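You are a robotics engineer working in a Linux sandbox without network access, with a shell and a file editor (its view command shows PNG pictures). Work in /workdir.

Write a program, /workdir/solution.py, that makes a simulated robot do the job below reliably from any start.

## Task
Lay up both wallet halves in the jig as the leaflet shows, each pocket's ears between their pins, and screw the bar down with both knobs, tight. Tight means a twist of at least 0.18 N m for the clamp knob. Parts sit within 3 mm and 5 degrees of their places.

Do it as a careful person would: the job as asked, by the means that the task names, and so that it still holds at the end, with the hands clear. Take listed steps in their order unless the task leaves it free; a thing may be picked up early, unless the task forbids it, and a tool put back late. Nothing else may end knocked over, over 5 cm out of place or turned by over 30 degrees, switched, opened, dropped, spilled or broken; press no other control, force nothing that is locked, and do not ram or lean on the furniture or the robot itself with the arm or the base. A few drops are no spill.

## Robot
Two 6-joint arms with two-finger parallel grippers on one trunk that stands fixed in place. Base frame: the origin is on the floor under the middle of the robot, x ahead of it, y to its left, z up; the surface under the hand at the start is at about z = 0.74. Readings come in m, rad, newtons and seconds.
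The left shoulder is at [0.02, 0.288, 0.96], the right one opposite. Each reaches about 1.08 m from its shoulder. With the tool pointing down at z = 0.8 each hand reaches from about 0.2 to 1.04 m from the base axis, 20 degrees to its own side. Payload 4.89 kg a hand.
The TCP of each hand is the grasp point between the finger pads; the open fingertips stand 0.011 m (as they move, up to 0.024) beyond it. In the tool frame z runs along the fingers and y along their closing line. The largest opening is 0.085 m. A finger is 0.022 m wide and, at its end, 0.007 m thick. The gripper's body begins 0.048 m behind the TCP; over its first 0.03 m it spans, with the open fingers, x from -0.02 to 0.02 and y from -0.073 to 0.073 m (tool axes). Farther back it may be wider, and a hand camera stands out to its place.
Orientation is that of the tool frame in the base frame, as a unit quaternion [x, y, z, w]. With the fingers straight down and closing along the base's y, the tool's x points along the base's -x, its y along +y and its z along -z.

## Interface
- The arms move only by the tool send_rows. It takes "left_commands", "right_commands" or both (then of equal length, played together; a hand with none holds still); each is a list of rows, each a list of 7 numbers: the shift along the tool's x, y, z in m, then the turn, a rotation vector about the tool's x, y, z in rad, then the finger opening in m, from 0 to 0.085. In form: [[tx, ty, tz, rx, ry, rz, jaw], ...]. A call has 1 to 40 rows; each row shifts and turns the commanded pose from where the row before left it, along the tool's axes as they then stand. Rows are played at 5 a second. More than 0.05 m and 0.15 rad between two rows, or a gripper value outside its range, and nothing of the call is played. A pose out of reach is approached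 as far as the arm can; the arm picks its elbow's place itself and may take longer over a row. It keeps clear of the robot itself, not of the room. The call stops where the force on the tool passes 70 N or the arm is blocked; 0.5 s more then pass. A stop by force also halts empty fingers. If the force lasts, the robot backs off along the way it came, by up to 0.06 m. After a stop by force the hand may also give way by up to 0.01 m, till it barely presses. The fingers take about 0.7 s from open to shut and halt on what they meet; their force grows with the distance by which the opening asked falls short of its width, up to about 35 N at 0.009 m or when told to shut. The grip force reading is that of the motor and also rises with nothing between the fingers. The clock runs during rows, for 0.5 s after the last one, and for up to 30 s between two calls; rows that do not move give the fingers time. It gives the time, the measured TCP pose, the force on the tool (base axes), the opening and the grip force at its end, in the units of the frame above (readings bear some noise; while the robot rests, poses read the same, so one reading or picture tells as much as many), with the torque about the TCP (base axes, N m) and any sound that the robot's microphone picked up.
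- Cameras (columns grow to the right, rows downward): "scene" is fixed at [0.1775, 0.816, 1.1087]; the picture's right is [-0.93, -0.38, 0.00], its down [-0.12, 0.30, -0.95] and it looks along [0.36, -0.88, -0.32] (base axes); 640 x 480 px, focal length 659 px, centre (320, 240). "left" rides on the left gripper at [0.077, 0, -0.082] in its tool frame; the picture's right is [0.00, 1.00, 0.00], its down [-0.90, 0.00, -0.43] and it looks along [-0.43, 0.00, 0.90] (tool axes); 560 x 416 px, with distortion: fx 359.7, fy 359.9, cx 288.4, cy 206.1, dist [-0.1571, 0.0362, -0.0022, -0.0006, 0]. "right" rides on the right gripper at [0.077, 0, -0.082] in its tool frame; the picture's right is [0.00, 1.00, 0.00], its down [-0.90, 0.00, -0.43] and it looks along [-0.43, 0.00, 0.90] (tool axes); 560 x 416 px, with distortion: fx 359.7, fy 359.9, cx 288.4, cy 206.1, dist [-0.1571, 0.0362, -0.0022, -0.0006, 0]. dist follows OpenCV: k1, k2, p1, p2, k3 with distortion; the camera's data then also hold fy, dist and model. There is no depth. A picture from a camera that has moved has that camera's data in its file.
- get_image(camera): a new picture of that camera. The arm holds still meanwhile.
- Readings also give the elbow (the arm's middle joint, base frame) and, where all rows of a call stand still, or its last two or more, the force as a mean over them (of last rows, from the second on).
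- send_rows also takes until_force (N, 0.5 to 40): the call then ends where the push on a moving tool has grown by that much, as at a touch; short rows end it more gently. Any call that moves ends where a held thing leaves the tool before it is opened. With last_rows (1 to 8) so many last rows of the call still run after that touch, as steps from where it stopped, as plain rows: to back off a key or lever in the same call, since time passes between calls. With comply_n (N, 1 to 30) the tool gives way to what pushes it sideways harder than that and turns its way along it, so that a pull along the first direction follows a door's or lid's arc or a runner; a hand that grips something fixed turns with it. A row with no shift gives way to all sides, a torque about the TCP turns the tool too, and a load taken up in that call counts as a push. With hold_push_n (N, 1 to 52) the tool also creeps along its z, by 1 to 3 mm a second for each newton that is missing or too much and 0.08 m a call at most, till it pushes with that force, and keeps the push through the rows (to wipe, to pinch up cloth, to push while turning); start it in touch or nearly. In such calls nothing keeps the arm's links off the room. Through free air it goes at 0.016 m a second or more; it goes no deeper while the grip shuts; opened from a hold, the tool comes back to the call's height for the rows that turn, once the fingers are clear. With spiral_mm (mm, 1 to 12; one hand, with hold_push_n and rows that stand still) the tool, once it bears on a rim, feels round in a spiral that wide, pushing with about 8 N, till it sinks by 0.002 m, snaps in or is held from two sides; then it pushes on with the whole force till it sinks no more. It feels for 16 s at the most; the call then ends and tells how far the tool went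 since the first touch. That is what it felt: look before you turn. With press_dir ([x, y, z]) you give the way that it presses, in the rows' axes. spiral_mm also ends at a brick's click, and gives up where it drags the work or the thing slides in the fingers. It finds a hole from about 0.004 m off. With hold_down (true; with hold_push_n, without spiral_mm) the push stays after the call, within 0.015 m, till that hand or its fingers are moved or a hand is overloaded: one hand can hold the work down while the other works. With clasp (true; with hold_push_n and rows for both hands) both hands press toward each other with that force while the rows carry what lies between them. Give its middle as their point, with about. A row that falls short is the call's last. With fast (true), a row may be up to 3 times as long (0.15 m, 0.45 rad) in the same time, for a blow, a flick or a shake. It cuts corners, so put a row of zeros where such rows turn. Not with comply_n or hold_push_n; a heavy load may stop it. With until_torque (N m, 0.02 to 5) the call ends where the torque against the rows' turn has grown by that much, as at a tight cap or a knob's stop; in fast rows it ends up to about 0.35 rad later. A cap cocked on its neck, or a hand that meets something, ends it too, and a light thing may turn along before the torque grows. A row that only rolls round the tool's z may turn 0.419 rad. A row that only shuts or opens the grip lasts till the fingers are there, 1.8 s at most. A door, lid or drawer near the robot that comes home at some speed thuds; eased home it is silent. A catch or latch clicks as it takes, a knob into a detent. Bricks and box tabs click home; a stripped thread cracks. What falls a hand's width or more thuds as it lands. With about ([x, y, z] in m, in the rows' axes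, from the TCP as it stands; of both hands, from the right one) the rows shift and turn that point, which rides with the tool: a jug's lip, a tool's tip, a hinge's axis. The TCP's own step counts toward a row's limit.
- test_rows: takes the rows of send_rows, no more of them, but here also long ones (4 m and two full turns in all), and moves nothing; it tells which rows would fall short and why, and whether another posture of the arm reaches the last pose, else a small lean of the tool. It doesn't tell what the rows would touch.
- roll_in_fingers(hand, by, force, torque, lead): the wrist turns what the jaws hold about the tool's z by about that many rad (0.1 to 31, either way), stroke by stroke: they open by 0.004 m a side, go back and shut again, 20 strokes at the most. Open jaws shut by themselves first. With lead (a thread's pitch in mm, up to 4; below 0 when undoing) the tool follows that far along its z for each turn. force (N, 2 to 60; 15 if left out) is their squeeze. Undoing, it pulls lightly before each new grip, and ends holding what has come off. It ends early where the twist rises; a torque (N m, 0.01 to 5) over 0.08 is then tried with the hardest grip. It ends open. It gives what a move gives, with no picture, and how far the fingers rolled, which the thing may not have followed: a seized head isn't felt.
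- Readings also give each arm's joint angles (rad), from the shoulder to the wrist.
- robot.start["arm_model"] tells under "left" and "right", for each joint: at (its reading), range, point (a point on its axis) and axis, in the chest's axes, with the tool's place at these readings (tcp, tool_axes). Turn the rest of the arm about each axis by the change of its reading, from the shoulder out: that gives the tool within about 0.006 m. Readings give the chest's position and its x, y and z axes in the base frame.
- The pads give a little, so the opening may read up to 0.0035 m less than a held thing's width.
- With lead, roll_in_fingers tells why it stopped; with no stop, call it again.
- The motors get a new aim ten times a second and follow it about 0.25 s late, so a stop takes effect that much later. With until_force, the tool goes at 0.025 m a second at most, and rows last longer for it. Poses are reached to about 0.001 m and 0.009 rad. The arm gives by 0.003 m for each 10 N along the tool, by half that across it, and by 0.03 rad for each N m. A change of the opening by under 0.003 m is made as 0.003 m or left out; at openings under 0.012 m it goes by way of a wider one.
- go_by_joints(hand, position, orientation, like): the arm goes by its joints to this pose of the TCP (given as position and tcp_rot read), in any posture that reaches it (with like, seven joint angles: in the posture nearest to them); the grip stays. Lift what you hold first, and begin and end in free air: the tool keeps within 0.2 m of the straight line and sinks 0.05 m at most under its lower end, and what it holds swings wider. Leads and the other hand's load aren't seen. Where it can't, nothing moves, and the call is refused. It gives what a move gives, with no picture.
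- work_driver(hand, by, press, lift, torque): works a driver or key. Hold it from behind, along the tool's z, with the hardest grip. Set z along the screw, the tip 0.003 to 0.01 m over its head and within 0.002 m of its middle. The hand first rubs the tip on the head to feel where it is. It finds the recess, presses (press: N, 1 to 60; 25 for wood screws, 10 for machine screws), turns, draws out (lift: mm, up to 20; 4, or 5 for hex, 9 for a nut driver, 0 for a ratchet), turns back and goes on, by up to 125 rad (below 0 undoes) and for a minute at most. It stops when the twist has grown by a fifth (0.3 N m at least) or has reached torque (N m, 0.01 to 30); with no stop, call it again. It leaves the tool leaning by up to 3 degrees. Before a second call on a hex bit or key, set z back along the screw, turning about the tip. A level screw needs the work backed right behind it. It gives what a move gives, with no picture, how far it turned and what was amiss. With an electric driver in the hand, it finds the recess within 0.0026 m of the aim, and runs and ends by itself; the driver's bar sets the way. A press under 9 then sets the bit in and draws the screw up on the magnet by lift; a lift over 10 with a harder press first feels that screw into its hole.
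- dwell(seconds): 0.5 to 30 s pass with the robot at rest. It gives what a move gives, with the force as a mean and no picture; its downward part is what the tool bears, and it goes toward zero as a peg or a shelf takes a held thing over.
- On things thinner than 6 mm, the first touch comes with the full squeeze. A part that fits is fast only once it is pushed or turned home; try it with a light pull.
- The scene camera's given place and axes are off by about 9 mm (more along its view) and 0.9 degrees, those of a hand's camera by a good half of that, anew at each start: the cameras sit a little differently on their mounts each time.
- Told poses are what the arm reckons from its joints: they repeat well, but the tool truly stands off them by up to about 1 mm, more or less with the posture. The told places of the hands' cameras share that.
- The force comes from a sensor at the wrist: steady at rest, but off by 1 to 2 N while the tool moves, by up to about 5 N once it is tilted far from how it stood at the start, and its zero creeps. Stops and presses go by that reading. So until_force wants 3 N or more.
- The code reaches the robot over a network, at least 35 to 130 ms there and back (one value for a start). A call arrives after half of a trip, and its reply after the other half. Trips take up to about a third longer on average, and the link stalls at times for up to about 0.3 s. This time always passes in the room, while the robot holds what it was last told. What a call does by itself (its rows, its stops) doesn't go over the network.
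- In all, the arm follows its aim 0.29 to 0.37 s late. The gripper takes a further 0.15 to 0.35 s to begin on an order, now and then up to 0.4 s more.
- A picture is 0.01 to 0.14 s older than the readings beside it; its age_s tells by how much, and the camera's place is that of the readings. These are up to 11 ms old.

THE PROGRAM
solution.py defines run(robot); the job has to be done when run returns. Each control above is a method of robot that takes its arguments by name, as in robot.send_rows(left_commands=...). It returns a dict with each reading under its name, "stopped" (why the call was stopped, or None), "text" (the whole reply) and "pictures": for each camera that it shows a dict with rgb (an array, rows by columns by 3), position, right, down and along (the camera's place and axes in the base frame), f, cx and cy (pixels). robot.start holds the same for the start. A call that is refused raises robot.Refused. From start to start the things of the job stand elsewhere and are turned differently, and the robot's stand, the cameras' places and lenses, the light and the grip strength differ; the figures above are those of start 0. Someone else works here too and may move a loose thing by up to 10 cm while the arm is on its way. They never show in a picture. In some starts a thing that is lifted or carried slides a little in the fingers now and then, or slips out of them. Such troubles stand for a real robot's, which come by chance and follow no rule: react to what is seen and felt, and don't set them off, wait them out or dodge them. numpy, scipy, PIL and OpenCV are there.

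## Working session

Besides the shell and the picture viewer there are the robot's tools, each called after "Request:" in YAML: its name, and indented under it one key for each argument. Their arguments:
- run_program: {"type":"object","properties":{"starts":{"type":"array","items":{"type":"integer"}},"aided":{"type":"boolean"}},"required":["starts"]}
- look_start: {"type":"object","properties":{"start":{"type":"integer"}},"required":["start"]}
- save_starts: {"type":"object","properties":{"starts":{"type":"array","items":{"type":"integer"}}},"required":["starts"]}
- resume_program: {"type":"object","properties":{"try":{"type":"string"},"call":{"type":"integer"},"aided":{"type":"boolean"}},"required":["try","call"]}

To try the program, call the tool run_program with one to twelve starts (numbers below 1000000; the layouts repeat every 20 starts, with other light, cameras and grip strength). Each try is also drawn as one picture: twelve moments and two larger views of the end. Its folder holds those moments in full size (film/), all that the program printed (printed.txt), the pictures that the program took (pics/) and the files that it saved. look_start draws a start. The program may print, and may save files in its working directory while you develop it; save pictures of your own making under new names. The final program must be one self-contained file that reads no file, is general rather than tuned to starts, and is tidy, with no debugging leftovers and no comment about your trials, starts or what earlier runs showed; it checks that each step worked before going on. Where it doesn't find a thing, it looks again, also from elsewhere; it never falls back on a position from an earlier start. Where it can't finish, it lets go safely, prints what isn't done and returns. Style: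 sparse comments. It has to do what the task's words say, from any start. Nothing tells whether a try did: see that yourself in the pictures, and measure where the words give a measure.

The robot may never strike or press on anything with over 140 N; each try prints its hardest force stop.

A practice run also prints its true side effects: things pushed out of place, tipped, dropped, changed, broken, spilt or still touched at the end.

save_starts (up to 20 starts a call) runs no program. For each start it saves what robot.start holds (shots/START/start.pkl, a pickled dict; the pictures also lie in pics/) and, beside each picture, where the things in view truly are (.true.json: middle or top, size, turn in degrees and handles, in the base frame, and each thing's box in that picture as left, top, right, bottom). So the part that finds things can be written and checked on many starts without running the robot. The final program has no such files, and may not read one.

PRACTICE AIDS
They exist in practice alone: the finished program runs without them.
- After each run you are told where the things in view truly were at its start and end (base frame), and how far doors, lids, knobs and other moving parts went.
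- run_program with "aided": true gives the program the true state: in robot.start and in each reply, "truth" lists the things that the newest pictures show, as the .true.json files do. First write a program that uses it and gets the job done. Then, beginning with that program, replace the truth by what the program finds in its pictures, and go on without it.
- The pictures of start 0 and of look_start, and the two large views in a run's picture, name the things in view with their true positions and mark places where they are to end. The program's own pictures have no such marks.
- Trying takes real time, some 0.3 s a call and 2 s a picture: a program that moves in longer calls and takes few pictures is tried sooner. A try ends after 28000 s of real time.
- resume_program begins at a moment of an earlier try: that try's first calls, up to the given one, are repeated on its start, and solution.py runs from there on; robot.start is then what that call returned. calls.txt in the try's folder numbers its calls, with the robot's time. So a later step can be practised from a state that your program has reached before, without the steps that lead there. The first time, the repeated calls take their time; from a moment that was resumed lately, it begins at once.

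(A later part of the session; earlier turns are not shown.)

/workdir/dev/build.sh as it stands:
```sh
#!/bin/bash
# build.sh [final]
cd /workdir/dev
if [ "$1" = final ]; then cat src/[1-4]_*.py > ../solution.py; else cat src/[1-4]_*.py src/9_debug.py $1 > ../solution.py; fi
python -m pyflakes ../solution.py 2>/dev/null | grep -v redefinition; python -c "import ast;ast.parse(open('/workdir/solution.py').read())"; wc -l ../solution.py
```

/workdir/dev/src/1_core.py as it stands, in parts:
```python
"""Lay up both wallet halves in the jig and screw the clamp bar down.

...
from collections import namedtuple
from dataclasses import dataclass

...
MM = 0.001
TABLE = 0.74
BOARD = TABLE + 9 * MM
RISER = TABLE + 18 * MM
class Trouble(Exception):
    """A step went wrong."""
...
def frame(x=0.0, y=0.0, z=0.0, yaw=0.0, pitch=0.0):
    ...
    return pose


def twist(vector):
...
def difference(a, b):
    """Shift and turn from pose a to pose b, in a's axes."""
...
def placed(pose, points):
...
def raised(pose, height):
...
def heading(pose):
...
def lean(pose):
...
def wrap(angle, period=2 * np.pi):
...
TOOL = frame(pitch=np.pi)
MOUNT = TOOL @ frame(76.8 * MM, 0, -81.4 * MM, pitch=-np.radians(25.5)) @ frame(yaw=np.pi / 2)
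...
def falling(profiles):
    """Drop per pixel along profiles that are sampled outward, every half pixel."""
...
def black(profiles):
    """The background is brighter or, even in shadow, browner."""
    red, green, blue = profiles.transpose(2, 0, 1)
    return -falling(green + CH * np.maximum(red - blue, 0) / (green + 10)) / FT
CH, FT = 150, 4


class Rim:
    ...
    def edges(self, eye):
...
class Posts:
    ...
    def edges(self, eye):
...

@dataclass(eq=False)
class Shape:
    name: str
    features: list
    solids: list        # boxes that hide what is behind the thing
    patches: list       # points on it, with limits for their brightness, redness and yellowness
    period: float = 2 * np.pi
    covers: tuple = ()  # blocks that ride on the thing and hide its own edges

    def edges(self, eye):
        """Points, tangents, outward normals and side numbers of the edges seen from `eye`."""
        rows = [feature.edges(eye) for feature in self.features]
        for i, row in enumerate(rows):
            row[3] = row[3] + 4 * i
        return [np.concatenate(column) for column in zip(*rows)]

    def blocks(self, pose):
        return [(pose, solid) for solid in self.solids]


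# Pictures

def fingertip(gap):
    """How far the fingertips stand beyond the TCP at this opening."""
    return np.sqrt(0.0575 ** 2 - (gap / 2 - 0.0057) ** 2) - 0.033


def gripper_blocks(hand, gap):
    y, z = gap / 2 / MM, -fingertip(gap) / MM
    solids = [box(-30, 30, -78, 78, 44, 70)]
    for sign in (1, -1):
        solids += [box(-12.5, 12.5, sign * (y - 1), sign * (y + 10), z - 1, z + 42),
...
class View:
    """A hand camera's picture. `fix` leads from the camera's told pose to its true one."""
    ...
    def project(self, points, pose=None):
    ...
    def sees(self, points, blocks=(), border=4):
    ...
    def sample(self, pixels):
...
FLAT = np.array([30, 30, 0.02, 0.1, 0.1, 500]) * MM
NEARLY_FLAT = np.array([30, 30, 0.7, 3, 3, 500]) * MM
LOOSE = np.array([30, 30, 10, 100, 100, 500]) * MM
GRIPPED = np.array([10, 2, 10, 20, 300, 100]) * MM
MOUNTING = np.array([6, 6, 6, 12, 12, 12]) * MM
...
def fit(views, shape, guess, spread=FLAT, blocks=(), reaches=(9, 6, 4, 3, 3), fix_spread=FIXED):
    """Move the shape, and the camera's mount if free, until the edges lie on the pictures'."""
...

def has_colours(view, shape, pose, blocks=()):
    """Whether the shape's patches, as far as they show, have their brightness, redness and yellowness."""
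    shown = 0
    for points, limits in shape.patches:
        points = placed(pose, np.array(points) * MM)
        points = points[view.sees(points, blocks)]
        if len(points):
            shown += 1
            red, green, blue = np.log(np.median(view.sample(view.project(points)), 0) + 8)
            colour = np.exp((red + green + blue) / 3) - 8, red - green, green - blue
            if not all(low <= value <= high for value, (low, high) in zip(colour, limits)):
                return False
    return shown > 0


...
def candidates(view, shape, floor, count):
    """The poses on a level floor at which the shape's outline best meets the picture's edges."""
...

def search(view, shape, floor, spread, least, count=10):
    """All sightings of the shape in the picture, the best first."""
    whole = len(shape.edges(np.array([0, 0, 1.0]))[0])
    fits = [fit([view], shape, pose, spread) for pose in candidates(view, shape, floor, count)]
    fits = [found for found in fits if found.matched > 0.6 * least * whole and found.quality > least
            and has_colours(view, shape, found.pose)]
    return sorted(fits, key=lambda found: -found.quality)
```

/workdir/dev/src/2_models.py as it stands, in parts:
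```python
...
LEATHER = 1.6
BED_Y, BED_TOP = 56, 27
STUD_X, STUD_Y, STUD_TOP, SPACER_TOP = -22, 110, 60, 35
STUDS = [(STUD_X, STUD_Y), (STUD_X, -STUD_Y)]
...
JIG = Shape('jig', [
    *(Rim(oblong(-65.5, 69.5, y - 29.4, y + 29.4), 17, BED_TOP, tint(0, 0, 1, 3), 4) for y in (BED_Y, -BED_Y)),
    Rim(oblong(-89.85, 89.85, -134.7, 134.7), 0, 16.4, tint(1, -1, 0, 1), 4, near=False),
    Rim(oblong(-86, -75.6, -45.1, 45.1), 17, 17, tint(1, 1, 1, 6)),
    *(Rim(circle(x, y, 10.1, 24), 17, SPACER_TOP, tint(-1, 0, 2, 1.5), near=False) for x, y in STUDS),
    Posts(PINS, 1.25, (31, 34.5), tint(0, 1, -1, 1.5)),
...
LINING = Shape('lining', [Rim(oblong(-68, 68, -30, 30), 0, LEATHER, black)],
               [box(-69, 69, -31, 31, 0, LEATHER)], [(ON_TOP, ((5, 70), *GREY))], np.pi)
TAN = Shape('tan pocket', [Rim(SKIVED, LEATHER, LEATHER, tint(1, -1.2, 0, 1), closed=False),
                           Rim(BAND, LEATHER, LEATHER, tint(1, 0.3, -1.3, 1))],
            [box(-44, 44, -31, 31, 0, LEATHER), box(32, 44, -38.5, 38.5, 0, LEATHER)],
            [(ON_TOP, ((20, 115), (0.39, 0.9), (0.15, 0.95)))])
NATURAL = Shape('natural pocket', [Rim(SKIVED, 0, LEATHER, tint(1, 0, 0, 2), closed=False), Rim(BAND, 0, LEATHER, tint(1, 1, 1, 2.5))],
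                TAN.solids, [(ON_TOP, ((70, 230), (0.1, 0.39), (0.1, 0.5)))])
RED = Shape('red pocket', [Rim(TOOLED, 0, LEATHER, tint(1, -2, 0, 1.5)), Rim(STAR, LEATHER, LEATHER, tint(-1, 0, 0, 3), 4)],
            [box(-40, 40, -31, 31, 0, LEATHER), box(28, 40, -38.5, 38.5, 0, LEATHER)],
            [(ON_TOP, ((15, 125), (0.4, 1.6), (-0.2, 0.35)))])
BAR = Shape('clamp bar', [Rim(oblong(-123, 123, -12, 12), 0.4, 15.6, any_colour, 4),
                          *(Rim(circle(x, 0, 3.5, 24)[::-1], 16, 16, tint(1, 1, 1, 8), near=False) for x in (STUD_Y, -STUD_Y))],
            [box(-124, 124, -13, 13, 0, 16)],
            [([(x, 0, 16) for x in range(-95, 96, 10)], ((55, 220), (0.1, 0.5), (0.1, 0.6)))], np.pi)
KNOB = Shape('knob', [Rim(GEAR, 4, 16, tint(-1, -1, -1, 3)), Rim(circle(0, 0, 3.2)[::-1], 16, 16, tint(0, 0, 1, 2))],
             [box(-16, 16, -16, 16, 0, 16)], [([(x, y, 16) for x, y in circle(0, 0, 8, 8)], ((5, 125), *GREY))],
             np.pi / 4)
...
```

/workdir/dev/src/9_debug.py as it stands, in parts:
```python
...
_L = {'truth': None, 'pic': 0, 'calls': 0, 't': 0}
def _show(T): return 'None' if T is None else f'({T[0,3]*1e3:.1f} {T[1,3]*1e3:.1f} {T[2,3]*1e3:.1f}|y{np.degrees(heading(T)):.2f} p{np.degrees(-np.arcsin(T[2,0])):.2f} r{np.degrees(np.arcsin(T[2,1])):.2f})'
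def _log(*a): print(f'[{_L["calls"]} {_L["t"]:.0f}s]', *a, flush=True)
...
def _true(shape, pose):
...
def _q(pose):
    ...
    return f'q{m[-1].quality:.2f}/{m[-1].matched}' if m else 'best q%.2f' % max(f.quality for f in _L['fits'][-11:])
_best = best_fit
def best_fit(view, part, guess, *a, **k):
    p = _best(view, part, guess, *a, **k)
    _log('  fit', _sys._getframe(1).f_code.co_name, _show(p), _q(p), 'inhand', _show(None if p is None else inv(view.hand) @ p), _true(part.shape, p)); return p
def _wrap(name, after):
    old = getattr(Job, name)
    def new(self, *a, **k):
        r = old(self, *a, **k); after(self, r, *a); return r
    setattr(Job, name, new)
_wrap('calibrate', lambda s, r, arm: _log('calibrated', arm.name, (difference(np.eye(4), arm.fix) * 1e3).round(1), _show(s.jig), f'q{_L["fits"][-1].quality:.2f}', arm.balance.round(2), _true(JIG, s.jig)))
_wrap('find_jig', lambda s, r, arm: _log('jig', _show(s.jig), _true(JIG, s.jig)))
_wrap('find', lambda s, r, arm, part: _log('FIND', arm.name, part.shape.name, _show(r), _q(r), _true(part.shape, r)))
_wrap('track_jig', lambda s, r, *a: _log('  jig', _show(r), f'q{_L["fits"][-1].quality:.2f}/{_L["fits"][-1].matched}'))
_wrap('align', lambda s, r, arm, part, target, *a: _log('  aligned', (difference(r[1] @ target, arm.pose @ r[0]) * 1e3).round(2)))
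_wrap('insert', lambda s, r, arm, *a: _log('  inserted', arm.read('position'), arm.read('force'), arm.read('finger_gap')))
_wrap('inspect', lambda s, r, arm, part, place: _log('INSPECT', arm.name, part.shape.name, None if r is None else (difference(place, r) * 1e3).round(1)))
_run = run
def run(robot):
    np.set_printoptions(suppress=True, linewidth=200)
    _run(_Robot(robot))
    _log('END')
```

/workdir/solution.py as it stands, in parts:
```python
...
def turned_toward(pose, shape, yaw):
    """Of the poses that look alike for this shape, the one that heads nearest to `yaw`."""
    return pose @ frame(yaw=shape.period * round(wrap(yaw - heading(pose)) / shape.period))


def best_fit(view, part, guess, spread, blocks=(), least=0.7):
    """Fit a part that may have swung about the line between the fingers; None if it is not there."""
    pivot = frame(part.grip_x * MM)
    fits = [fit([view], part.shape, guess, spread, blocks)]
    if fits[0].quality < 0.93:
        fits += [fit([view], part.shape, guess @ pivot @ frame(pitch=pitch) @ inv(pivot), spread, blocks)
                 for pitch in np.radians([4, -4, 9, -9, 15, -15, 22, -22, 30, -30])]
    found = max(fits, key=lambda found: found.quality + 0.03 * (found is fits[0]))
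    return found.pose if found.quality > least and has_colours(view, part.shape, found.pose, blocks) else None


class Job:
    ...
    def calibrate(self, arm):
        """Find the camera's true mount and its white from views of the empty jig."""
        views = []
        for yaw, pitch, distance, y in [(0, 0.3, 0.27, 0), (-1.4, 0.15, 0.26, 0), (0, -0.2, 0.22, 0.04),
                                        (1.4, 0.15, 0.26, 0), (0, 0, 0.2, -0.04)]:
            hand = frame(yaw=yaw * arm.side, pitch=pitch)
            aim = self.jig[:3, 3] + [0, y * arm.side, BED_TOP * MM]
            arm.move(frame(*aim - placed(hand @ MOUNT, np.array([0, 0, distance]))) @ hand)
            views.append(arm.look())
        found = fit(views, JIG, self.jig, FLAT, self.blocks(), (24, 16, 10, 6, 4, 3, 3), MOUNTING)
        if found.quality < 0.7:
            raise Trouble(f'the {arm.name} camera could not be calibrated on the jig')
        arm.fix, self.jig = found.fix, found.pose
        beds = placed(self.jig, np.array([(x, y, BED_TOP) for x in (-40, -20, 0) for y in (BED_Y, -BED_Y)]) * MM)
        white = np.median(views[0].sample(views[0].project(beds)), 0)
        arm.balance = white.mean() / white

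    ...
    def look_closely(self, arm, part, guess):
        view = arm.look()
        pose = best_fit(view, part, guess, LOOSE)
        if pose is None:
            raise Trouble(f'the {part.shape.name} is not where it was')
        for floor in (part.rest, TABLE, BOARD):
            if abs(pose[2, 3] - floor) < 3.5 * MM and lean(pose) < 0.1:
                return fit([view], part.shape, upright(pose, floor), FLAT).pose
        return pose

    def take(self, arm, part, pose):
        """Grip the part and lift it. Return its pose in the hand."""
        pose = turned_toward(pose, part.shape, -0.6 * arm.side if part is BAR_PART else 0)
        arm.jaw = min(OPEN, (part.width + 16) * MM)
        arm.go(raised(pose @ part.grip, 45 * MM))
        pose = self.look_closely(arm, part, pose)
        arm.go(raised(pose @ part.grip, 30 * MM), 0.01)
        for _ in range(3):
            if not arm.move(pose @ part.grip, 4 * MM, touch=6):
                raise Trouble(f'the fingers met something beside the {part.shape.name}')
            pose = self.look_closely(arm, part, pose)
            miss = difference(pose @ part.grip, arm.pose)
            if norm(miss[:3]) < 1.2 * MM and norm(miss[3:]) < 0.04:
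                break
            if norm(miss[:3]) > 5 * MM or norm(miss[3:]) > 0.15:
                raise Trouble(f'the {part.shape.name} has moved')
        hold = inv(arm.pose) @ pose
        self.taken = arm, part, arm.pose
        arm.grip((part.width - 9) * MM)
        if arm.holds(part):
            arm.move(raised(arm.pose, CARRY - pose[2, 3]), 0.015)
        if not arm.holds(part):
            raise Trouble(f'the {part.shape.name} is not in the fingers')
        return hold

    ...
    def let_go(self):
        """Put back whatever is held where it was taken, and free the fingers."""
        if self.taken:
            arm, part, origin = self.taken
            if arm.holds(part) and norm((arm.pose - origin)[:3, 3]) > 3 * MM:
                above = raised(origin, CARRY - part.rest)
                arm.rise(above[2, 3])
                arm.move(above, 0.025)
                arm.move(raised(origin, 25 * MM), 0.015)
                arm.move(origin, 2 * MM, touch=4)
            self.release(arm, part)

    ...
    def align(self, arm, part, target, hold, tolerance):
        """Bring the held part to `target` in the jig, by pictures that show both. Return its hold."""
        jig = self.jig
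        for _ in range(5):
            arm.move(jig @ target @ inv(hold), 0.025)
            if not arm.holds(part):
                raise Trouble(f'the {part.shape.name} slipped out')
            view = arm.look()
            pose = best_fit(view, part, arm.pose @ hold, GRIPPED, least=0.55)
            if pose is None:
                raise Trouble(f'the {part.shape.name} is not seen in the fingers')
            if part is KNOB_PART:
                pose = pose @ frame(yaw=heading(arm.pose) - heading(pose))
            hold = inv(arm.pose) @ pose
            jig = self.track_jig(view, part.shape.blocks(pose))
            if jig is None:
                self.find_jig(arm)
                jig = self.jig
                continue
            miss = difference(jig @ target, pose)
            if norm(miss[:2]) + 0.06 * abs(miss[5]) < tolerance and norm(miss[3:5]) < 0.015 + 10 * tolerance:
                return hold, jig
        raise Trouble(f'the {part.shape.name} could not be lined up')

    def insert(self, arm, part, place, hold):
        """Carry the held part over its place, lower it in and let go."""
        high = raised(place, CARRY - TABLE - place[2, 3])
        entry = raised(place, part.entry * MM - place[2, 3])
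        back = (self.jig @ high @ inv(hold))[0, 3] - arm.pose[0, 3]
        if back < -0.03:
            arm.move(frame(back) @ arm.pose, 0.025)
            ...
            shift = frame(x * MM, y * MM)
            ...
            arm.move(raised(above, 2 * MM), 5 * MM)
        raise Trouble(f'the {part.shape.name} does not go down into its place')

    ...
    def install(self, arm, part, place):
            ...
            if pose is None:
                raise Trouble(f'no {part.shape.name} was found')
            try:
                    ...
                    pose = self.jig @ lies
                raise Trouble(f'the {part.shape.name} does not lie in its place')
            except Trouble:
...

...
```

```bash
cd /workdir/dev && cp -r src src_v1 && python - <<'E'
p='src/1_core.py'; s=open(p).read()
s=s.replace("return -falling(green + CH * np.maximum(red - blue, 0) / (green + 10)) / FT\nCH, FT = 150, 4\n","return -falling(green + 200 * np.maximum(red - blue, 0) / (green + 10)) / 5\n")
a=s.index("def search(")
s=s[:a]+'''def search(view, shape, floor, least):
    """All sightings of the shape in the picture that reach this quality, the best first."""
    outline = shape.edges(np.array([0, 0, 1.0]))[0]
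    fits = [fit([view], shape, pose, LOOSE) for pose in candidates(view, shape, floor, 10)]
    fits = [found for found in fits if found.quality > least and view.sees(placed(found.pose, outline)).mean() > 0.6
            and has_colours(view, shape, found.pose)]
    return sorted(fits, key=lambda found: -found.quality)
'''
s=s.replace("def has_colours(view, shape, pose, blocks=()):","def has_colours(view, shape, pose):").replace("points = points[view.sees(points, blocks)]","points = points[view.sees(points)]")
s=s.replace("from dataclasses import dataclass","from dataclasses import dataclass, replace")
open(p,'w').write(s)

p='src/2_models.py'; s=open(p).read()
a=s.index("@dataclass(eq=False)\nclass Part")
s=s[:a]+'''@dataclass(eq=False)
class Part:
    """A shape with the way to handle it."""
    shape: Shape
    rest: float     # the height it lies on at first
    width: float    # between the fingers
    grip_x: float   # where the fingers take it
    tips: float     # height of the fingertips over its underside
    entry: float    # its underside clears the pins or studs at this height in the jig
    lowest: float   # the fingertips go no deeper into the jig than this
    slack: float    # no corner of it may end farther over or under its place

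    @property
    def grip(self):
        return frame(self.grip_x, 0, self.tips + fingertip(self.width))


def part_of(shape, rest, *millimetres):
    return Part(shape, rest, *np.array(millimetres) * MM)


LINING_PART = part_of(LINING, RISER, 60, -22, -4, 44, BED_TOP + 1, 3.5)
TAN_PART = part_of(TAN, RISER, 75, 34, -5, 44, 19, 3)
NATURAL_PART = part_of(NATURAL, RISER, 75, 34, -5, 44, 19, 3)
RED_PART = part_of(RED, RISER, 75, 30, -5, 44, 19, 3)
BAR_PART = part_of(BAR, BOARD, 24, -42, 3, 64, SPACER_TOP + 1, 6)
KNOB_PART = part_of(KNOB, BOARD, 28, 0, 3, 64, BAR_TOP + 1, 4)

# The leaflet's layers, bottom first, each with the x of its middle in the jig.
LAYERS = [(LINING_PART, 2), (TAN_PART, 11.5), (NATURAL_PART, -2.5), (TAN_PART, -16.5), (RED_PART, -26.5)]
'''
s=s.replace("STUD_X, STUD_Y, STUD_TOP, SPACER_TOP = -22, 110, 60, 35","STUD_X, STUD_Y, STUD_TOP = -22, 110, 60\nSPACER_TOP, BAR_TOP, THREAD_START = 35, 51, 57")
open(p,'w').write(s)
E
cat > src/3_arm.py <<'E'


# The arms

OPEN = 0.085
CLEAR = TABLE + 0.14
JITTER = np.array([1.2, 1.2, 1.2, 11, 11, 11]) * MM


class Arm:
    """`pose` is the commanded pose, from which rows count. The arm follows it to within JITTER."""

    def __init__(self, robot, name):
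        self.robot, self.name = robot, name
        self.side = 1 if name == 'left' else -1
        self.reply = robot.start
        self.bias = np.zeros(3)
        self.pose = self.measured()
        self.jaw = OPEN
        self.fix, self.balance = np.eye(4), 1.0

    def read(self, what):
        return np.array(self.reply[f'{self.name}_{what}'])

    def measured(self):
        tool = frame(*self.read('position') - self.bias)
        tool[:3, :3] = Rotation.from_quat(self.read('tcp_rot')).as_matrix()
        return tool @ inv(TOOL)

    def reconcile(self, seen, gain):
        miss = difference(self.pose, seen)
        self.pose = seen if norm(miss[3:]) > 0.05 else self.pose @ twist(miss * np.where(abs(miss) > JITTER, 1, gain))

    def unwound(self, pose):
        """The pose's yaw, counted the way that the wrist can turn there, and its remaining tilt."""
        bearing = np.arctan2(pose[1, 3] - 0.288 * self.side, pose[0, 3] - 0.02)
        yaw = bearing + wrap(heading(pose) - bearing)
        return np.r_[yaw, Rotation.from_matrix((frame(yaw=-yaw) @ pose)[:3, :3]).as_rotvec()]

    def send(self, steps, **options):
        rows = [[*map(float, step), float(self.jaw)] for step in steps]
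        for first in range(0, len(rows), 40):
            self.reply = self.robot.send_rows(**{f'{self.name}_commands': rows[first:first + 40]}, **options)
            if self.reply['stopped']:
                break

    def move(self, target, step=0.04, touch=None):
        """Go straight to the target, or only till a push of `touch` newtons. Tell whether it got there."""
        start, end = (np.r_[pose[:3, 3], self.unwound(pose)] for pose in (self.pose, target))
        count = max(norm((end - start)[:3]) / step, abs(end - start)[3:].sum() / min(0.13, 5 * step), 1)
        if touch:
            shares = np.linspace(0, 1, int(np.ceil(count)) + 1)
        else:
            shares = (1 - np.cos(np.linspace(0, np.pi, int(np.ceil(count * np.pi / 2)) + 1))) / 2
        path = [frame(*at[:4]) @ twist(np.r_[0, 0, 0, at[4:]]) @ TOOL for at in start + np.outer(shares, end - start)]
        steps = [difference(a, b) for a, b in zip(path, path[1:])]
        self.send(steps + [np.zeros(6)], **({'until_force': touch} if touch else {}))
        miss = difference(target, self.measured())
        arrived = not self.reply['stopped'] and norm(miss[:3]) < 6 * MM and norm(miss[3:]) < 0.05
        self.pose = target
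        if not arrived:
            self.reconcile(self.measured(), 0)
        return arrived

    def go(self, target, step=0.04):
        if not self.move(target, step):
            raise Trouble(f'the {self.name} hand did not get there ({self.reply["stopped"] or "out of reach"})')

    def rise(self, height, step=0.02):
        if self.pose[2, 3] < height:
            self.move(raised(self.pose, height - self.pose[2, 3]), step)

    def travel(self, target):
        self.rise(CLEAR)
        self.move(target)

    def grip(self, opening):
        self.jaw = np.clip(opening, 0, OPEN)
        self.send([np.zeros(6)])

    def holds(self, part):
        return abs(self.read('finger_gap') - part.width - 0.5 * MM) < 3.5 * MM

    def roll(self, angle, torque):
        """Screw the thing between the fingers in. Tell whether it came to a stop."""
        self.reply = self.robot.roll_in_fingers(hand=self.name, by=angle, force=15, torque=torque, lead=1.0)
        self.pose, self.jaw = self.measured(), float(self.read('finger_gap'))
        return bool(self.reply['stopped'])

    def mean_twist(self, count):
        samples = []
        for _ in range(count):
            self.send([np.zeros(6)])
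            samples.append(self.read('ft_torque')[2])
        return np.mean(samples)

    def look(self):
        picture = self.robot.get_image(camera=self.name)['pictures'][self.name]
        view = View(picture, self.fix, float(self.read('finger_gap')), self.balance)
        self.bias = self.read('position') - view.hand[:3, 3]
        self.reconcile(view.hand, np.repeat([0.3, 0.15], 3))
        return view
E
cat > src/4_job.py <<'E'


# The job

OVERVIEW = TABLE + 0.32
CARRY = TABLE + 0.1
ATTEMPTS = 6
TIGHT, AIMED_TWIST = 0.21, 0.28
JIG_LOOKOUTS = [(0.55, 0), (0.45, -0.1), (0.68, -0.1), (0.68, 0.15), (0.45, 0.15), (0.55, 0.35)]
# These count from the jig, with y toward the arm's own side.
PART_LOOKOUTS = [(-0.08, 0.32), (-0.02, 0.3), (-0.08, 0.14), (-0.16, 0.34), (-0.06, 0.46)]
OVER_JIG = (-0.06, 0)


def upright(pose, height):
    return frame(pose[0, 3], pose[1, 3], height, heading(pose))


def turned_toward(pose, shape, yaw):
    """Of the poses that look alike for this shape, the one that heads nearest to `yaw`."""
    return pose @ frame(yaw=shape.period * round(wrap(yaw - heading(pose)) / shape.period))


def best_fit(views, part, guess, spread, least):
    """Fit a part that may have swung about the line between the fingers; None if it is not there."""
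    pivot = frame(part.grip_x)
    fits = [fit(views, part.shape, guess, spread)]
    if fits[0].quality < 0.9:
        fits += [fit(views, part.shape, guess @ pivot @ frame(pitch=pitch) @ inv(pivot), spread)
                 for pitch in np.radians([4, -4, 9, -9, 15, -15, 22, -22, 30, -30])]
    found = max(fits, key=lambda found: found.quality + 0.05 * (found is fits[0]))
    return found.pose if found.quality > least and has_colours(views[-1], part.shape, found.pose) else None


def lies_at(part, pose, place):
    (x0, y0, _), (x1, y1, _) = part.shape.solids[0]
    corners = np.array([(x, y, 0) for x in (x0, x1) for y in (y0, y1)])
    heights = placed(inv(place) @ pose, corners)[:, 2]
    return norm((pose - place)[:2, 3]) < 2.2 * MM and abs(heights).max() < part.slack


class Job:
    def __init__(self, robot):
        self.arms = [Arm(robot, 'left'), Arm(robot, 'right')]
        self.jig = None
        self.laid = []
        self.taken = None

    # The jig

    def laden_jig(self):
        things = [(JIG, np.eye(4)), *self.laid]
        return replace(JIG, covers=[block for shape, place in things for block in shape.blocks(place)])

    def find_jig(self, arm):
        near = [] if self.jig is None else [self.jig[:2, 3] + OVER_JIG]
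        for x, y in near + [(x, y * arm.side) for x, y in JIG_LOOKOUTS]:
            arm.travel(frame(x, y, OVERVIEW))
            found = search(arm.look(), self.laden_jig(), TABLE, 0.6)
            if found:
                self.jig = upright(found[0].pose, TABLE)
                return True
        return False

    def calibrate(self, arm):
        """Find the camera's true mount and its white from views of the empty jig."""
        views = []
        for yaw, pitch, distance, y in [(0, 0.3, 0.27, 0), (-1.4, 0.15, 0.26, 0), (0, -0.2, 0.22, 0.04),
                                        (1.4, 0.15, 0.26, 0), (0, 0, 0.2, -0.04)]:
            hand = frame(yaw=yaw * arm.side, pitch=pitch)
            aim = self.jig[:3, 3] + [0, y * arm.side, BED_TOP * MM]
            arm.move(frame(*aim - placed(hand @ MOUNT, np.array([0, 0, distance]))) @ hand)
            views.append(arm.look())
        found = fit(views, self.laden_jig(), self.jig, FLAT, (), (24, 16, 10, 6, 4, 3, 3), MOUNTING)
        if found.quality < 0.75:
            return False
        arm.fix, self.jig = found.fix, found.pose
        beds = placed(self.jig, np.array([(x, y, BED_TOP) for x in (-40, -20, 0) for y in (BED_Y, -BED_Y)]) * MM)
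        white = np.median(views[0].sample(views[0].project(beds)), 0)
        arm.balance = white.mean() / white
        return True

    def track_jig(self, views, blocks):
        """The jig's pose as these very pictures show it."""
        found = fit(views, self.laden_jig(), self.jig, NEARLY_FLAT, blocks)
        if found.quality < 0.5 or found.matched < 30:
            raise Trouble('the jig is not where it was')
        self.jig = upright(found.pose, TABLE)
        return found.pose

    def look_from(self, arm, lookout):
        x, y = (0.6, 0) if self.jig is None else self.jig[:2, 3]
        arm.travel(frame(x + lookout[0], y + lookout[1] * arm.side, OVERVIEW))

    def park(self, arm):
        self.look_from(arm, PART_LOOKOUTS[0])

    def survey(self):
        self.park(self.arms[1])
        for arm in self.arms:
            if not any(self.find_jig(arm) and self.calibrate(arm) for _ in range(3)):
                raise Trouble(f'the {arm.name} camera did not find the jig')
            self.park(arm)

    # Taking a part

    def find(self, arm, part, lookouts):
        """The pose of such a part that is not laid yet, or None."""
        for lookout in lookouts:
            self.look_from(arm, lookout)
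            view = arm.look()
            laid = [view.project((self.jig @ place)[:3, 3]) for shape, place in self.laid if shape is part.shape]
            for floor in (TABLE + 35 * MM, part.rest) if lookout is OVER_JIG else (part.rest,):
                for found in search(view, part.shape, floor, 0.78):
                    if all(norm(view.project(found.pose[:3, 3]) - pixel) > 14 for pixel in laid):
                        return found.pose
        return None

    def look_closely(self, arm, part, guess):
        view = arm.look()
        pose = best_fit([view], part, guess, LOOSE, 0.68)
        if pose is None:
            raise Trouble(f'the {part.shape.name} is not where it was')
        for floor in (part.rest, TABLE, BOARD):
            if abs(pose[2, 3] - floor) < 3 * MM and lean(pose) < 0.05:
                return fit([view], part.shape, upright(pose, floor), FLAT).pose, view
        return pose, view

    def take(self, arm, part, pose):
        """Grip the part and lift it. Return its pose in the hand."""
        pose = turned_toward(pose, part.shape, -0.6 * arm.side if part is BAR_PART else 0)
        arm.jaw = min(OPEN, part.width + 16 * MM)
        arm.go(raised(pose @ part.grip, 45 * MM))
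        pose, view = self.look_closely(arm, part, pose)
        arm.go(raised(pose @ part.grip, 30 * MM), 0.01)
        for _ in range(3):
            if not arm.move(pose @ part.grip, 4 * MM, touch=6):
                raise Trouble(f'the fingers met something beside the {part.shape.name}')
            pose, view = self.look_closely(arm, part, pose)
            miss = difference(pose @ part.grip, arm.pose)
            if norm(miss[:3]) < 1.2 * MM and norm(miss[3:]) < 0.04:
                break
            if norm(miss[:3]) > 5 * MM or norm(miss[3:]) > 0.15:
                raise Trouble(f'the {part.shape.name} has moved')
        self.taken = arm, part, arm.pose
        arm.grip(part.width - 9 * MM)
        if arm.holds(part):
            arm.move(raised(arm.pose, CARRY - pose[2, 3]), 0.015)
        if not arm.holds(part):
            raise Trouble(f'the {part.shape.name} is not in the fingers')
        return inv(view.hand) @ pose

    def release(self, arm, part):
        arm.grip(part.width + 8 * MM)
        self.taken = None

    def let_go(self):
        """Put back whatever is held where it was taken, and free the fingers."""
        if self.taken:
            arm, part, origin = self.taken
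            if arm.holds(part) and norm((arm.pose - origin)[:3, 3]) > 3 * MM:
                above = raised(origin, CARRY - part.rest)
                arm.rise(above[2, 3])
                arm.move(above, 0.025)
                arm.move(raised(origin, 25 * MM), 0.015)
                arm.move(origin, 2 * MM, touch=4)
            self.release(arm, part)

    # Setting a part into the jig

    def see_hold(self, arm, part, hold):
        """Take a picture. Return it, and how the part sits in the hand now."""
        if not arm.holds(part):
            raise Trouble(f'the {part.shape.name} slipped out')
        view = arm.look()
        pose = best_fit([view], part, view.hand @ hold, GRIPPED, 0.55)
        if pose is None:
            raise Trouble(f'the {part.shape.name} is not seen in the fingers')
        hold = inv(view.hand) @ pose
        return view, hold @ frame(yaw=-heading(hold)) if part is KNOB_PART else hold

    def align(self, arm, part, target, hold, tolerance):
        """Bring the held part near `target` in the jig. Return its hold and the jig's pose, seen in one picture."""
        jig = self.jig
        for _ in range(4):
            hand = jig @ target @ inv(hold)
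            arm.go(hand, 0.025)
            view, hold = self.see_hold(arm, part, hold)
            jig = self.track_jig([view], part.shape.blocks(view.hand @ hold))
            miss = difference(jig @ target, hand @ hold)
            if norm(miss[:3]) + 0.06 * norm(miss[3:]) < tolerance:
                return hold, jig
        raise Trouble(f'the {part.shape.name} could not be lined up')

    def insert(self, arm, part, place, hold):
        """Carry the held part over its place and lower it in."""
        high = raised(place, CARRY - TABLE - place[2, 3])
        entry = raised(place, part.entry - place[2, 3])
        back = (self.jig @ high @ inv(hold))[0, 3] - arm.pose[0, 3]
        if back < -0.03:
            arm.move(frame(back) @ arm.pose, 0.025)
        hold, jig = self.align(arm, part, high, hold, 6 * MM)
        for x, y in [(0, 0), (0, 0), (0.7, 0), (-0.7, 0), (0, 0.7), (0, -0.7)]:
            shift = frame(x * MM, y * MM)
            hold, jig = self.align(arm, part, shift @ entry, hold, 2 * MM)
            above = jig @ shift @ entry @ inv(hold)
            depth = min(part.entry - place[2, 3], (inv(jig) @ above)[2, 3] - fingertip(part.width) - part.lowest)
            arm.go(above, 4 * MM)
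            arm.move(raised(above, -depth), 1.5 * MM, touch=6)
            short = arm.measured()[2, 3] - (above[2, 3] - depth)
            before = hold
            _, hold = self.see_hold(arm, part, hold)
            swing = difference(before, hold)
            if short < 2 * MM and abs(swing[2]) < 2 * MM and abs(swing[4]) < 0.04:
                return
            arm.move(raised(above, 2 * MM + 0.09 * abs(swing[4])), 5 * MM)
        raise Trouble(f'the {part.shape.name} does not go down into its place')

    def inspect(self, arm, part, place):
        """Look at the part in the jig, from more sides if it seems amiss. Return its pose there, or None."""
        views, lies = [], None
        for x, y, z in [(0, 0, 0.055), (-0.02, 0.06, 0.08), (-0.02, -0.06, 0.08)]:
            arm.go(self.jig @ place @ part.grip @ frame(x, y, z), 0.02 if arm.pose[2, 3] < CLEAR else 0.04)
            views.append(arm.look())
            pose = best_fit(views, part, self.jig @ place, LOOSE, 0.6)
            jig = self.track_jig(views, part.shape.blocks(self.jig @ place if pose is None else pose))
            lies = None if pose is None else inv(jig) @ pose
            if lies is not None and lies_at(part, lies, place):
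                break
        return lies

    def install(self, arm, part, place):
        """Bring a part into its place. Return the arm that did it."""
        lookouts, pose = [*PART_LOOKOUTS, OVER_JIG], None
        for attempts_left in reversed(range(ATTEMPTS)):
            try:
                if pose is None:
                    pose = self.find(arm, part, lookouts)
                if pose is None:
                    self.park(arm)
                    arm = self.arms[arm is self.arms[0]]
                    raise Trouble(f'no {part.shape.name} was found')
                if part is BAR_PART:
                    place = inv(self.jig) @ turned_toward(self.jig @ place, BAR, -0.6 * arm.side)
                self.insert(arm, part, place, self.take(arm, part, pose))
                self.release(arm, part)
                arm.rise(arm.pose[2, 3] + 30 * MM, 0.01)
                lies = self.inspect(arm, part, place)
                if lies is None or not (attempts_left or lies_at(part, lies, place)):
                    raise Trouble(f'the {part.shape.name} does not lie in its place')
                if lies_at(part, lies, place):
                    self.laid.append((part.shape, place))
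                    return arm
                pose = self.jig @ lies
            except Trouble:
                if not attempts_left:
                    raise
                self.let_go()
                self.find_jig(arm)
                lookouts, pose = [OVER_JIG, *PART_LOOKOUTS], None

    # The knobs

    def tighten(self, arm):
        """Turn the knob between the fingers a little at a time. Return the highest twist that it bore."""
        unloaded = arm.mean_twist(10)
        arm.grip(0)
        highest = 0
        for _ in range(10):
            arm.move(arm.pose @ frame(yaw=-0.05))
            highest = max(highest, arm.mean_twist(8) - unloaded)
            if highest > AIMED_TWIST:
                break
        return highest

    def fasten(self, arm, seat):
        """Screw the knob on its stud down to its seat on the bar, and tighten it."""
        self.laid = [(shape, place) for shape, place in self.laid
                     if shape is not KNOB or norm((place - seat)[:2, 3]) > MM]
        expected = raised(seat, 3 * MM)
        for _ in range(4):
            arm.jaw = KNOB_PART.width + 16 * MM
            lies = self.inspect(arm, KNOB_PART, expected)
            if lies is None or norm((lies - seat)[:2, 3]) > 4 * MM:
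                raise Trouble('the knob is not on its stud')
            gap = max(0, lies[2, 3] - seat[2, 3])
            hand = self.jig @ raised(seat, gap) @ frame(yaw=heading(lies) - heading(seat)) @ KNOB_PART.grip
            arm.go(raised(hand, 25 * MM), 0.015)
            if not arm.move(hand, 3 * MM, touch=6):
                raise Trouble('the fingers met something beside the knob')
            tight = gap < 1.5 * MM and self.tighten(arm) > TIGHT
            if not tight:
                any(arm.roll(15, 0.2) for _ in range(3))
            arm.grip(KNOB_PART.width + 16 * MM)
            arm.rise(arm.pose[2, 3] + 30 * MM, 0.01)
            if tight:
                self.laid.append((KNOB, seat))
                return
        raise Trouble('the knob does not get tight')

    def clamp(self, arm, seat):
        self.fasten(self.install(arm, KNOB_PART, raised(seat, (THREAD_START - BAR_TOP - 0.5) * MM)), seat)

    def steps(self):
        """The leaflet's steps, each as its name, its action and that action's arguments."""
        ahead = 1 if np.cos(heading(self.jig)) > -0.3 else -1
        steps = [(f'{arm.name} layer {level + 1} ({part.shape.name})', self.install, arm, part,
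                  frame(x * MM, ahead * arm.side * BED_Y * MM, (BED_TOP + level * LEATHER) * MM))
                 for level, (part, x) in enumerate(LAYERS) for arm in self.arms]
        steps.append(('clamp bar', self.install, self.arms[1], BAR_PART,
                      frame(STUD_X * MM, 0, (SPACER_TOP + 0.7) * MM, np.pi / 2)))
        seats = [frame(STUD_X * MM, ahead * arm.side * STUD_Y * MM, BAR_TOP * MM) for arm in self.arms]
        steps += [(f'{arm.name} knob', self.clamp, arm, seat) for arm, seat in zip(self.arms, seats)]
        return steps + [('last check of the left knob', self.fasten, self.arms[0], seats[0])]

    def clear(self):
        for arm in self.arms:
            if arm.pose[2, 3] < OVERVIEW - 0.01:
                self.park(arm)


def run(robot):
    job = Job(robot)
    steps = [('the whole lay-up',)]
    try:
        job.survey()
        steps = job.steps()
        while steps:
            _, action, *arguments = steps[0]
            action(*arguments)
            steps.pop(0)
            job.clear()
    except (Trouble, robot.Refused) as trouble:
        print(f'Stopped: {trouble}. Not done: {", ".join(step[0] for step in steps)}.')
        job.let_go()
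        job.clear()
E
python - <<'E'
p='/workdir/dev/src/9_debug.py'; s=open(p).read()
a=s.index("_best = best_fit"); b=s.index("_run = run")
s=s[:a]+'''_best = best_fit
def best_fit(views, part, guess, *a, **k):
    p = _best(views, part, guess, *a, **k)
    f = _sys._getframe(1); n = f.f_code.co_name
    if n == 'see_hold': n = f.f_back.f_code.co_name
    _log('  fit', n, _show(p), _q(p), 'inhand', _show(None if p is None else inv(views[-1].hand) @ p), _true(part.shape, p)); return p
def _wrap(name, after):
    old = getattr(Job, name)
    def new(self, *a, **k):
        r = old(self, *a, **k); after(self, r, *a); return r
    setattr(Job, name, new)
_wrap('calibrate', lambda s, r, arm: _log('calibrated', r, arm.name, (difference(np.eye(4), arm.fix) * 1e3).round(1), _show(s.jig), f'q{_L["fits"][-1].quality:.2f}', np.round(arm.balance, 2), _true(JIG, s.jig)))
_wrap('find_jig', lambda s, r, arm: _log('JIG', r, _show(s.jig), _q(None), _true(JIG, s.jig)))
_wrap('find', lambda s, r, arm, part, *a: _log('FIND', arm.name, part.shape.name, _show(r), _q(r), _true(part.shape, r)))
_wrap('track_jig', lambda s, r, *a: _log('  jig', _show(r), f'q{_L["fits"][-1].quality:.2f}/{_L["fits"][-1].matched}'))
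_wrap('insert', lambda s, r, arm, *a: _log('  inserted', arm.read('position'), arm.read('force'), arm.read('finger_gap')))
_wrap('inspect', lambda s, r, arm, part, place: _log('INSPECT', arm.name, part.shape.name, None if r is None else ((difference(place, r) * 1e3).round(1), lies_at(part, r, place))))
_wrap('tighten', lambda s, r, arm: _log('TIGHTEN', arm.name, round(r, 3)))
_mt = Arm.mean_twist
def _mean_twist(self, n):
    r = _mt(self, n); _log('  twist', round(r, 3), 'yaw', np.degrees(heading(self.measured())).round(1), self.read('force'), self.read('finger_gap'), self.read('gripper_force')); return r
Arm.mean_twist = _mean_twist
'''+s[b:]
open(p,'w').write(s)
E
./build.sh; cat t5.py
```

```text
956 ../solution.py
from lib import *
import time
names={'wallet jig':(JIG,TABLE,90),'black lining':(LINING,RISER,90),'tan skived pocket':(TAN,RISER,90),'natural skived pocket':(NATURAL,RISER,90),'red tooled pocket':(RED,RISER,90),'clamp bar':(BAR,BOARD,0),'clamp knob':(KNOB,BOARD,90)}
sp=np.array([30,30,8,20,20,500])*MM
for s in map(int,sys.argv[1:]):
  st=pickle.load(open(f'../shots/{s}/start.pkl','rb'))
  for c in ('right','left'):
    v=View(st['pictures'][c],np.eye(4),.085); T=json.load(open(f'../shots/{s}/pics/000_{c}.true.json'))['things']; line=[]
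    for n,(sh,z,dy) in names.items():
        t0=time.time(); F=search(v,sh,z,sp); dt=time.time()-t0
        tr=[t for t in T if t['name']==n]; got=set()
        for f in F:
            d=[(norm(f.pose[:2,3]-t['centre'][:2]),i) for i,t in enumerate(tr)]; e,i=min(d) if d else (9,0)
            ok=e<.018 and abs(wrap(heading(f.pose)-np.radians(tr[i]['yaw']+dy),sh.period))<.1
            if ok and i not in got: line.append(f'{sh.name[:3]} {f.quality:.2f}')
            if ok: got.add(i)
            else: line.append(f'FALSE-{sh.name[:3]} {f.quality:.2f} e{e*1e3:.0f}')
        for i,t in enumerate(tr):
            g=frame(*t['centre'][:2],z,np.radians(t['yaw']+dy)); vis=v.sees(placed(g,sh.edges(np.array([0,0,1.]))[0])).mean()
            if i not in got and vis>.6: line.append(f'MISS-{sh.name[:3]} vis{vis:.2f}')
    print(s,c,', '.join(line),flush=True)
```

Request:
run_program:
  starts: [32,47]
  aided: true

```text
start 32: the program ran to its end; ended at 1045 s after 627 calls; force stops 0; side effects: none; picture: runs/016_start32/film.png
truly, at the start (base frame, m): wallet jig middle [0.625, 0.02, 0.77], turned -90.0 degrees; black lining middle [0.614, 0.43, 0.759], turned -93.0 degrees; tan skived pocket middle [0.475, 0.335, 0.759], turned -93.0 degrees; natural skived pocket middle [0.47, 0.233, 0.759], turned -93.0 degrees; tan skived pocket middle [0.48, 0.437, 0.759], turned -93.0 degrees; red tooled pocket middle [0.589, 0.329, 0.759], turned -93.0 degrees; black lining middle [0.621, -0.39, 0.759], turned -91.0 degrees; tan skived pocket middle [0.487, -0.388, 0.759], turned -91.0 degrees; natural skived pocket middle [0.489, -0.184, 0.759], turned -91.0 degrees; tan skived pocket middle [0.488, -0.286, 0.759], turned -91.0 degrees; red tooled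 pocket middle [0.602, -0.287, 0.759], turned -91.0 degrees; clamp bar middle [0.728, -0.289, 0.757], turned -91.0 degrees; clamp knob middle [0.584, 0.227, 0.757], turned -93.0 degrees; clamp knob middle [0.603, -0.185, 0.757], turned -91.0 degrees; parts board middle [0.577, 0.33, 0.749], turned -93.0 degrees; parts board middle [0.59, -0.287, 0.749], turned -91.0 degrees
truly, at the end (base frame, m): wallet jig middle [0.624, 0.021, 0.77], turned -90.0 degrees; black lining middle [0.625, 0.077, 0.768], turned -90.0 degrees; tan skived pocket middle [0.607, 0.077, 0.773], turned -90.0 degrees; natural skived pocket middle [0.621, 0.077, 0.771], turned -90.0 degrees; tan skived pocket middle [0.635, 0.077, 0.769], turned -90.0 degrees; red tooled pocket middle [0.598, 0.076, 0.774], turned -90.0 degrees; black lining middle [0.627, -0.035, 0.768], turned -90.0 degrees; tan skived pocket middle [0.607, -0.036, 0.772], turned -90.0 degrees; natural skived pocket middle [0.621, -0.036, 0.771], turned -90.0 degrees; tan skived pocket middle [0.635, -0.036, 0.769], turned -89.0 degrees; red tooled pocket middle [0.597, -0.036, 0.774], turned -90.0 degrees; clamp bar middle [0.602, 0.021, 0.783], turned -90.0 degrees; clamp knob middle [0.602, 0.131, 0.799], turned -134.0 degrees; clamp knob middle [0.603, -0.185, 0.757], turned -91.0 degrees; parts board middle [0.577, 0.33, 0.749], turned -93.0 degrees; parts board middle [0.59, -0.287, 0.749], turned -91.0 degrees
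49 inhand (0.1 0.2 -83.7|y14.14 p-1.53 r-1.03)   TRUE err [ 0.2 -1.4  0.9] yaw -120.0 tilt 0
[411 804s]   jig (624.5 19.9 740.2|y0.23 p0.02 r-0.04) q0.86/183
[411 804s] INSPECT left knob (array([  0.4,  -0.3,  -2.1, -16.4, -30.5, 248.5]), np.True_)
[423 818s]   twist -0.011 yaw 14.5 [0.7 0.5 1. ] 0.0452 0.1
[433 828s]   twist 0.075 yaw 11.8 [0.8 1.8 1.2] 0.0281 29.3
[442 836s]   twist 0.123 yaw 8.9 [-1.   1.5  2. ] 0.0281 29.3
[451 845s]   twist 0.128 yaw 6.4 [0.9 0.7 0.4] 0.0283 28.9
[460 853s]   twist 0.119 yaw 3.3 [ 0.8 -1.   0.8] 0.0283 29.1
[469 862s]   twist 0.166 yaw 0.7 [0.2 0.3 0.7] 0.0283 28.8
[478 870s]   twist 0.141 yaw -2.3 [-0.2  1.1  0.9] 0.0283 28.6
[487 880s]   twist 0.088 yaw -5.2 [0.8 1.3 0.8] 0.0289 28.4
[496 888s]   twist 0.073 yaw -8.1 [0.5 2.1 0.3] 0.0289 28.4
[505 897s]   twist 0.022 yaw -10.9 [0.3 1.3 0.8] 0.0289 28.9
[514 906s]   twist 0.026 yaw -13.9 [0.1 0.8 0.6] 0.0289 29.2
[514 906s] TIGHTEN left 0.177
[515 918s]   ROBOT roll_in_fingers ['fingers rolled: 0.0', 'strokes: 2', 'stopped: the twist at the wrist rose to the torque asked for'] [0.6025, 0.1306, 0.8193] [0.2, 0.9, 0.6] 0.0439
[519 922s]   fit inspect (602.2 129.9 791.2|y2.65 p0.25 r-0.03) q0.70/46 inhand (0.4 0.5 -84.8|y2.53 p0.58 r-0.03)   TRUE err [ 0.2 -1.1  0.2] yaw -132.0 tilt 0
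[519 922s]   jig (624.3 20.0 740.0|y0.17 p-0.00 r-0.05) q0.87/186
[519 922s] INSPECT left knob (array([ 0.2, -0.1, -2.7,  0.2,  4.3, 43.3]), np.True_)
[531 936s]   twist -0.011 yaw 2.7 [0.1 1.1 1. ] 0.0439 0.0
[541 946s]   twist 0.119 yaw 0.1 [-0.3 -0.1  0.9] 0.0281 29.0
[550 956s]   twist 0.154 yaw -2.5 [1.2 1.7 0.6] 0.0283 28.6
[559 964s]   twist 0.109 yaw -5.4 [0.1 1.4 0.8] 0.0283 28.7
[568 974s]   twist 0.079 yaw -8.5 [ 0.4 -0.3  0.5] 0.0289 28.8
[577 982s]   twist 0.125 yaw -11.3 [0.3 1.8 0.6] 0.0289 29.4
[586 991s]   twist 0.054 yaw -14.6 [0.6 2.2 0.8] 0.0289 28.7
[595 999s]   twist -0.011 yaw -17.1 [0.4 0.4 0.5] 0.0289 29.2
[604 1008s]   twist -0.111 yaw -20.1 [0.7 1.8 0.5] 0.0289 29.1
[613 1016s]   twist -0.086 yaw -23.0 [0.  1.8 0.2] 0.0289 28.6
[622 1024s]   twist -0.155 yaw -25.9 [0.2 2.2 1.4] 0.0283 28.7
[622 1024s] TIGHTEN left 0.165
[623 1037s]   ROBOT roll_in_fingers ['fingers rolled: 0.0', 'strokes: 2', 'stopped: the twist at the wrist rose to the torque asked for'] [0.6017, 0.1308, 0.818] [0.5, 0.8, 0.4] 0.0424
[625 1040s] TROUBLE the knob does not get tight
Stopped: the knob does not get tight. Not done: left knob, right knob, last check of the left knob.
[627 1045s] END

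start 47: the program ran to its end; ended at 585 s after 296 calls; force stops 0; side effects: none; picture: runs/016_start47/film.png
truly, at the start (base frame, m): wallet jig middle [0.71, -0.084, 0.77], turned 1.0 degrees; black lining middle [0.711, 0.393, 0.759], turned -91.0 degrees; tan skived pocket middle [0.576, 0.293, 0.759], turned -91.0 degrees; natural skived pocket middle [0.575, 0.191, 0.759], turned -91.0 degrees; tan skived pocket middle [0.577, 0.395, 0.759], turned -91.0 degrees; red tooled pocket middle [0.69, 0.291, 0.759], turned -91.0 degrees; black lining middle [0.732, -0.437, 0.759], turned -90.0 degrees; tan skived pocket middle [0.598, -0.437, 0.759], turned -90.0 degrees; natural skived pocket middle [0.598, -0.233, 0.759], turned -90.0 degrees; tan skived pocket middle [0.598, -0.335, 0.759], turned -90.0 degrees; red tooled pocket middle [0.712, -0.335, 0.759], turned -90.0 degrees; clamp bar middle [0.838, -0.335, 0.757], turned -90.0 degrees; clamp knob middle [0.689, 0.189, 0.757], turned -91.0 degrees; clamp knob middle [0.712, -0.233, 0.757], turned -90.0 degrees; parts board middle [0.7, -0.335, 0.749], turned -90.0 degrees; parts board middle [0.678, 0.291, 0.749], turned -91.0 degrees
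truly, at the end (base frame, m): wallet jig middle [0.71, -0.084, 0.77], turned 1.0 degrees; black lining middle [0.654, -0.083, 0.768], turned 0.0 degrees; tan skived pocket middle [0.655, -0.101, 0.772], turned 0.0 degrees; natural skived pocket middle [0.654, -0.087, 0.771], turned 0.0 degrees; tan skived pocket middle [0.654, -0.073, 0.769], turned 1.0 degrees; red tooled pocket middle [0.654, -0.111, 0.774], turned 0.0 degrees; black lining middle [0.766, -0.081, 0.768], turned 1.0 degrees; tan skived pocket middle [0.766, -0.072, 0.769], turned 1.0 degrees; natural skived pocket middle [0.765, -0.087, 0.771], turned 0.0 degrees; tan skived pocket middle [0.767, -0.1, 0.772], turned 0.0 degrees; red tooled pocket middle [0.766, -0.11, 0.774], turned 1.0 degrees; clamp bar middle [0.838, -0.335, 0.757], turned -90.0 degrees; clamp knob middle [0.689, 0.189, 0.757], turned -91.0 degrees; clamp knob middle [0.712, -0.233, 0.757], turned -90.0 degrees; parts board middle [0.678, 0.291, 0.749], turned -91.0 degrees; parts board middle [0.7, -0.335, 0.749], turned -90.0 degrees
36] [ 0.3 -0.8  0.7] 0.0749
[253 470s]   fit inspect (766.5 -112.1 773.3|y90.65 p-0.35 r0.53) q0.90/108 inhand (-29.6 0.2 -65.3|y0.05 p-0.64 r0.69)   TRUE err [ 0.5 -2.1  0.1] yaw 1.0 tilt 1
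[253 470s]   jig (710.3 -86.2 740.0|y90.53 p0.04 r0.10) q0.86/159
[253 470s] INSPECT right red pocket (array([ 0.1,  0.1, -0. ,  7.5, -6.7,  2.1]), np.True_)
[257 478s] FIND right clamp bar (833.6 -336.3 754.7|y87.86 p2.88 r0.91) q1.00/140   TRUE err [-4.3 -0.9  5.7] yaw -90.0 tilt 0
[259 484s]   fit look_closely None best q0.57 inhand None 
[259 484s] TROUBLE the clamp bar is not where it was
[262 491s] JIG True (710.0 -85.4 740.0|y90.47 p-0.00 r0.00) best q0.88   TRUE err [-0.  -1.4  0. ] yaw 1.0 tilt 0
[264 497s] FIND right clamp bar (825.9 -334.4 765.2|y87.16 p4.08 r4.65) q0.89/140   TRUE err [-11.4   1.1  16.2] yaw -90.0 tilt 0
[266 503s]   fit look_closely None best q0.24 inhand None 
[266 503s] TROUBLE the clamp bar is not where it was
[269 510s] JIG True (710.2 -85.5 740.0|y90.44 p-0.00 r0.00) best q0.87   TRUE err [ 0.2 -1.5  0. ] yaw 1.0 tilt 0
[271 516s] FIND right clamp bar (825.4 -333.7 765.9|y87.18 p3.92 r4.08) q0.87/138   TRUE err [-12.    1.8  16.9] yaw -90.0 tilt 0
[273 522s]   fit look_closely None best q0.22 inhand None 
[273 522s] TROUBLE the clamp bar is not where it was
[276 529s] JIG True (710.1 -85.4 740.0|y90.52 p-0.00 r0.00) best q0.87   TRUE err [ 0.1 -1.4  0. ] yaw 1.0 tilt 0
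[278 534s] FIND right clamp bar (826.4 -334.3 765.0|y87.04 p4.36 r4.46) q0.89/139   TRUE err [-11.    1.3  15.9] yaw -90.0 tilt 0
[280 540s]   fit look_closely None best q0.28 inhand None 
[280 540s] TROUBLE the clamp bar is not where it was
[283 548s] JIG True (710.1 -85.3 740.0|y90.51 p-0.00 r0.00) best q0.89   TRUE err [ 0.1 -1.3  0. ] yaw 1.0 tilt 0
[285 553s] FIND right clamp bar (826.1 -334.0 765.2|y87.11 p4.19 r4.88) q0.89/140   TRUE err [-11.2   1.6  16.1] yaw -90.0 tilt 0
[287 559s]   fit look_closely None best q0.22 inhand None 
[287 559s] TROUBLE the clamp bar is not where it was
[290 566s] JIG True (710.0 -85.4 740.0|y90.48 p-0.00 r0.00) best q0.88   TRUE err [ 0.  -1.4  0. ] yaw 1.0 tilt 0
[292 572s] FIND right clamp bar (826.4 -334.3 764.7|y87.10 p4.28 r5.03) q0.89/139   TRUE err [-10.8   1.3  15.6] yaw -90.0 tilt 0
[294 578s]   fit look_closely None best q0.27 inhand None 
[294 578s] TROUBLE the clamp bar is not where it was
Stopped: the clamp bar is not where it was. Not done: clamp bar, left knob, right knob, last check of the left knob.
[296 585s] END
```

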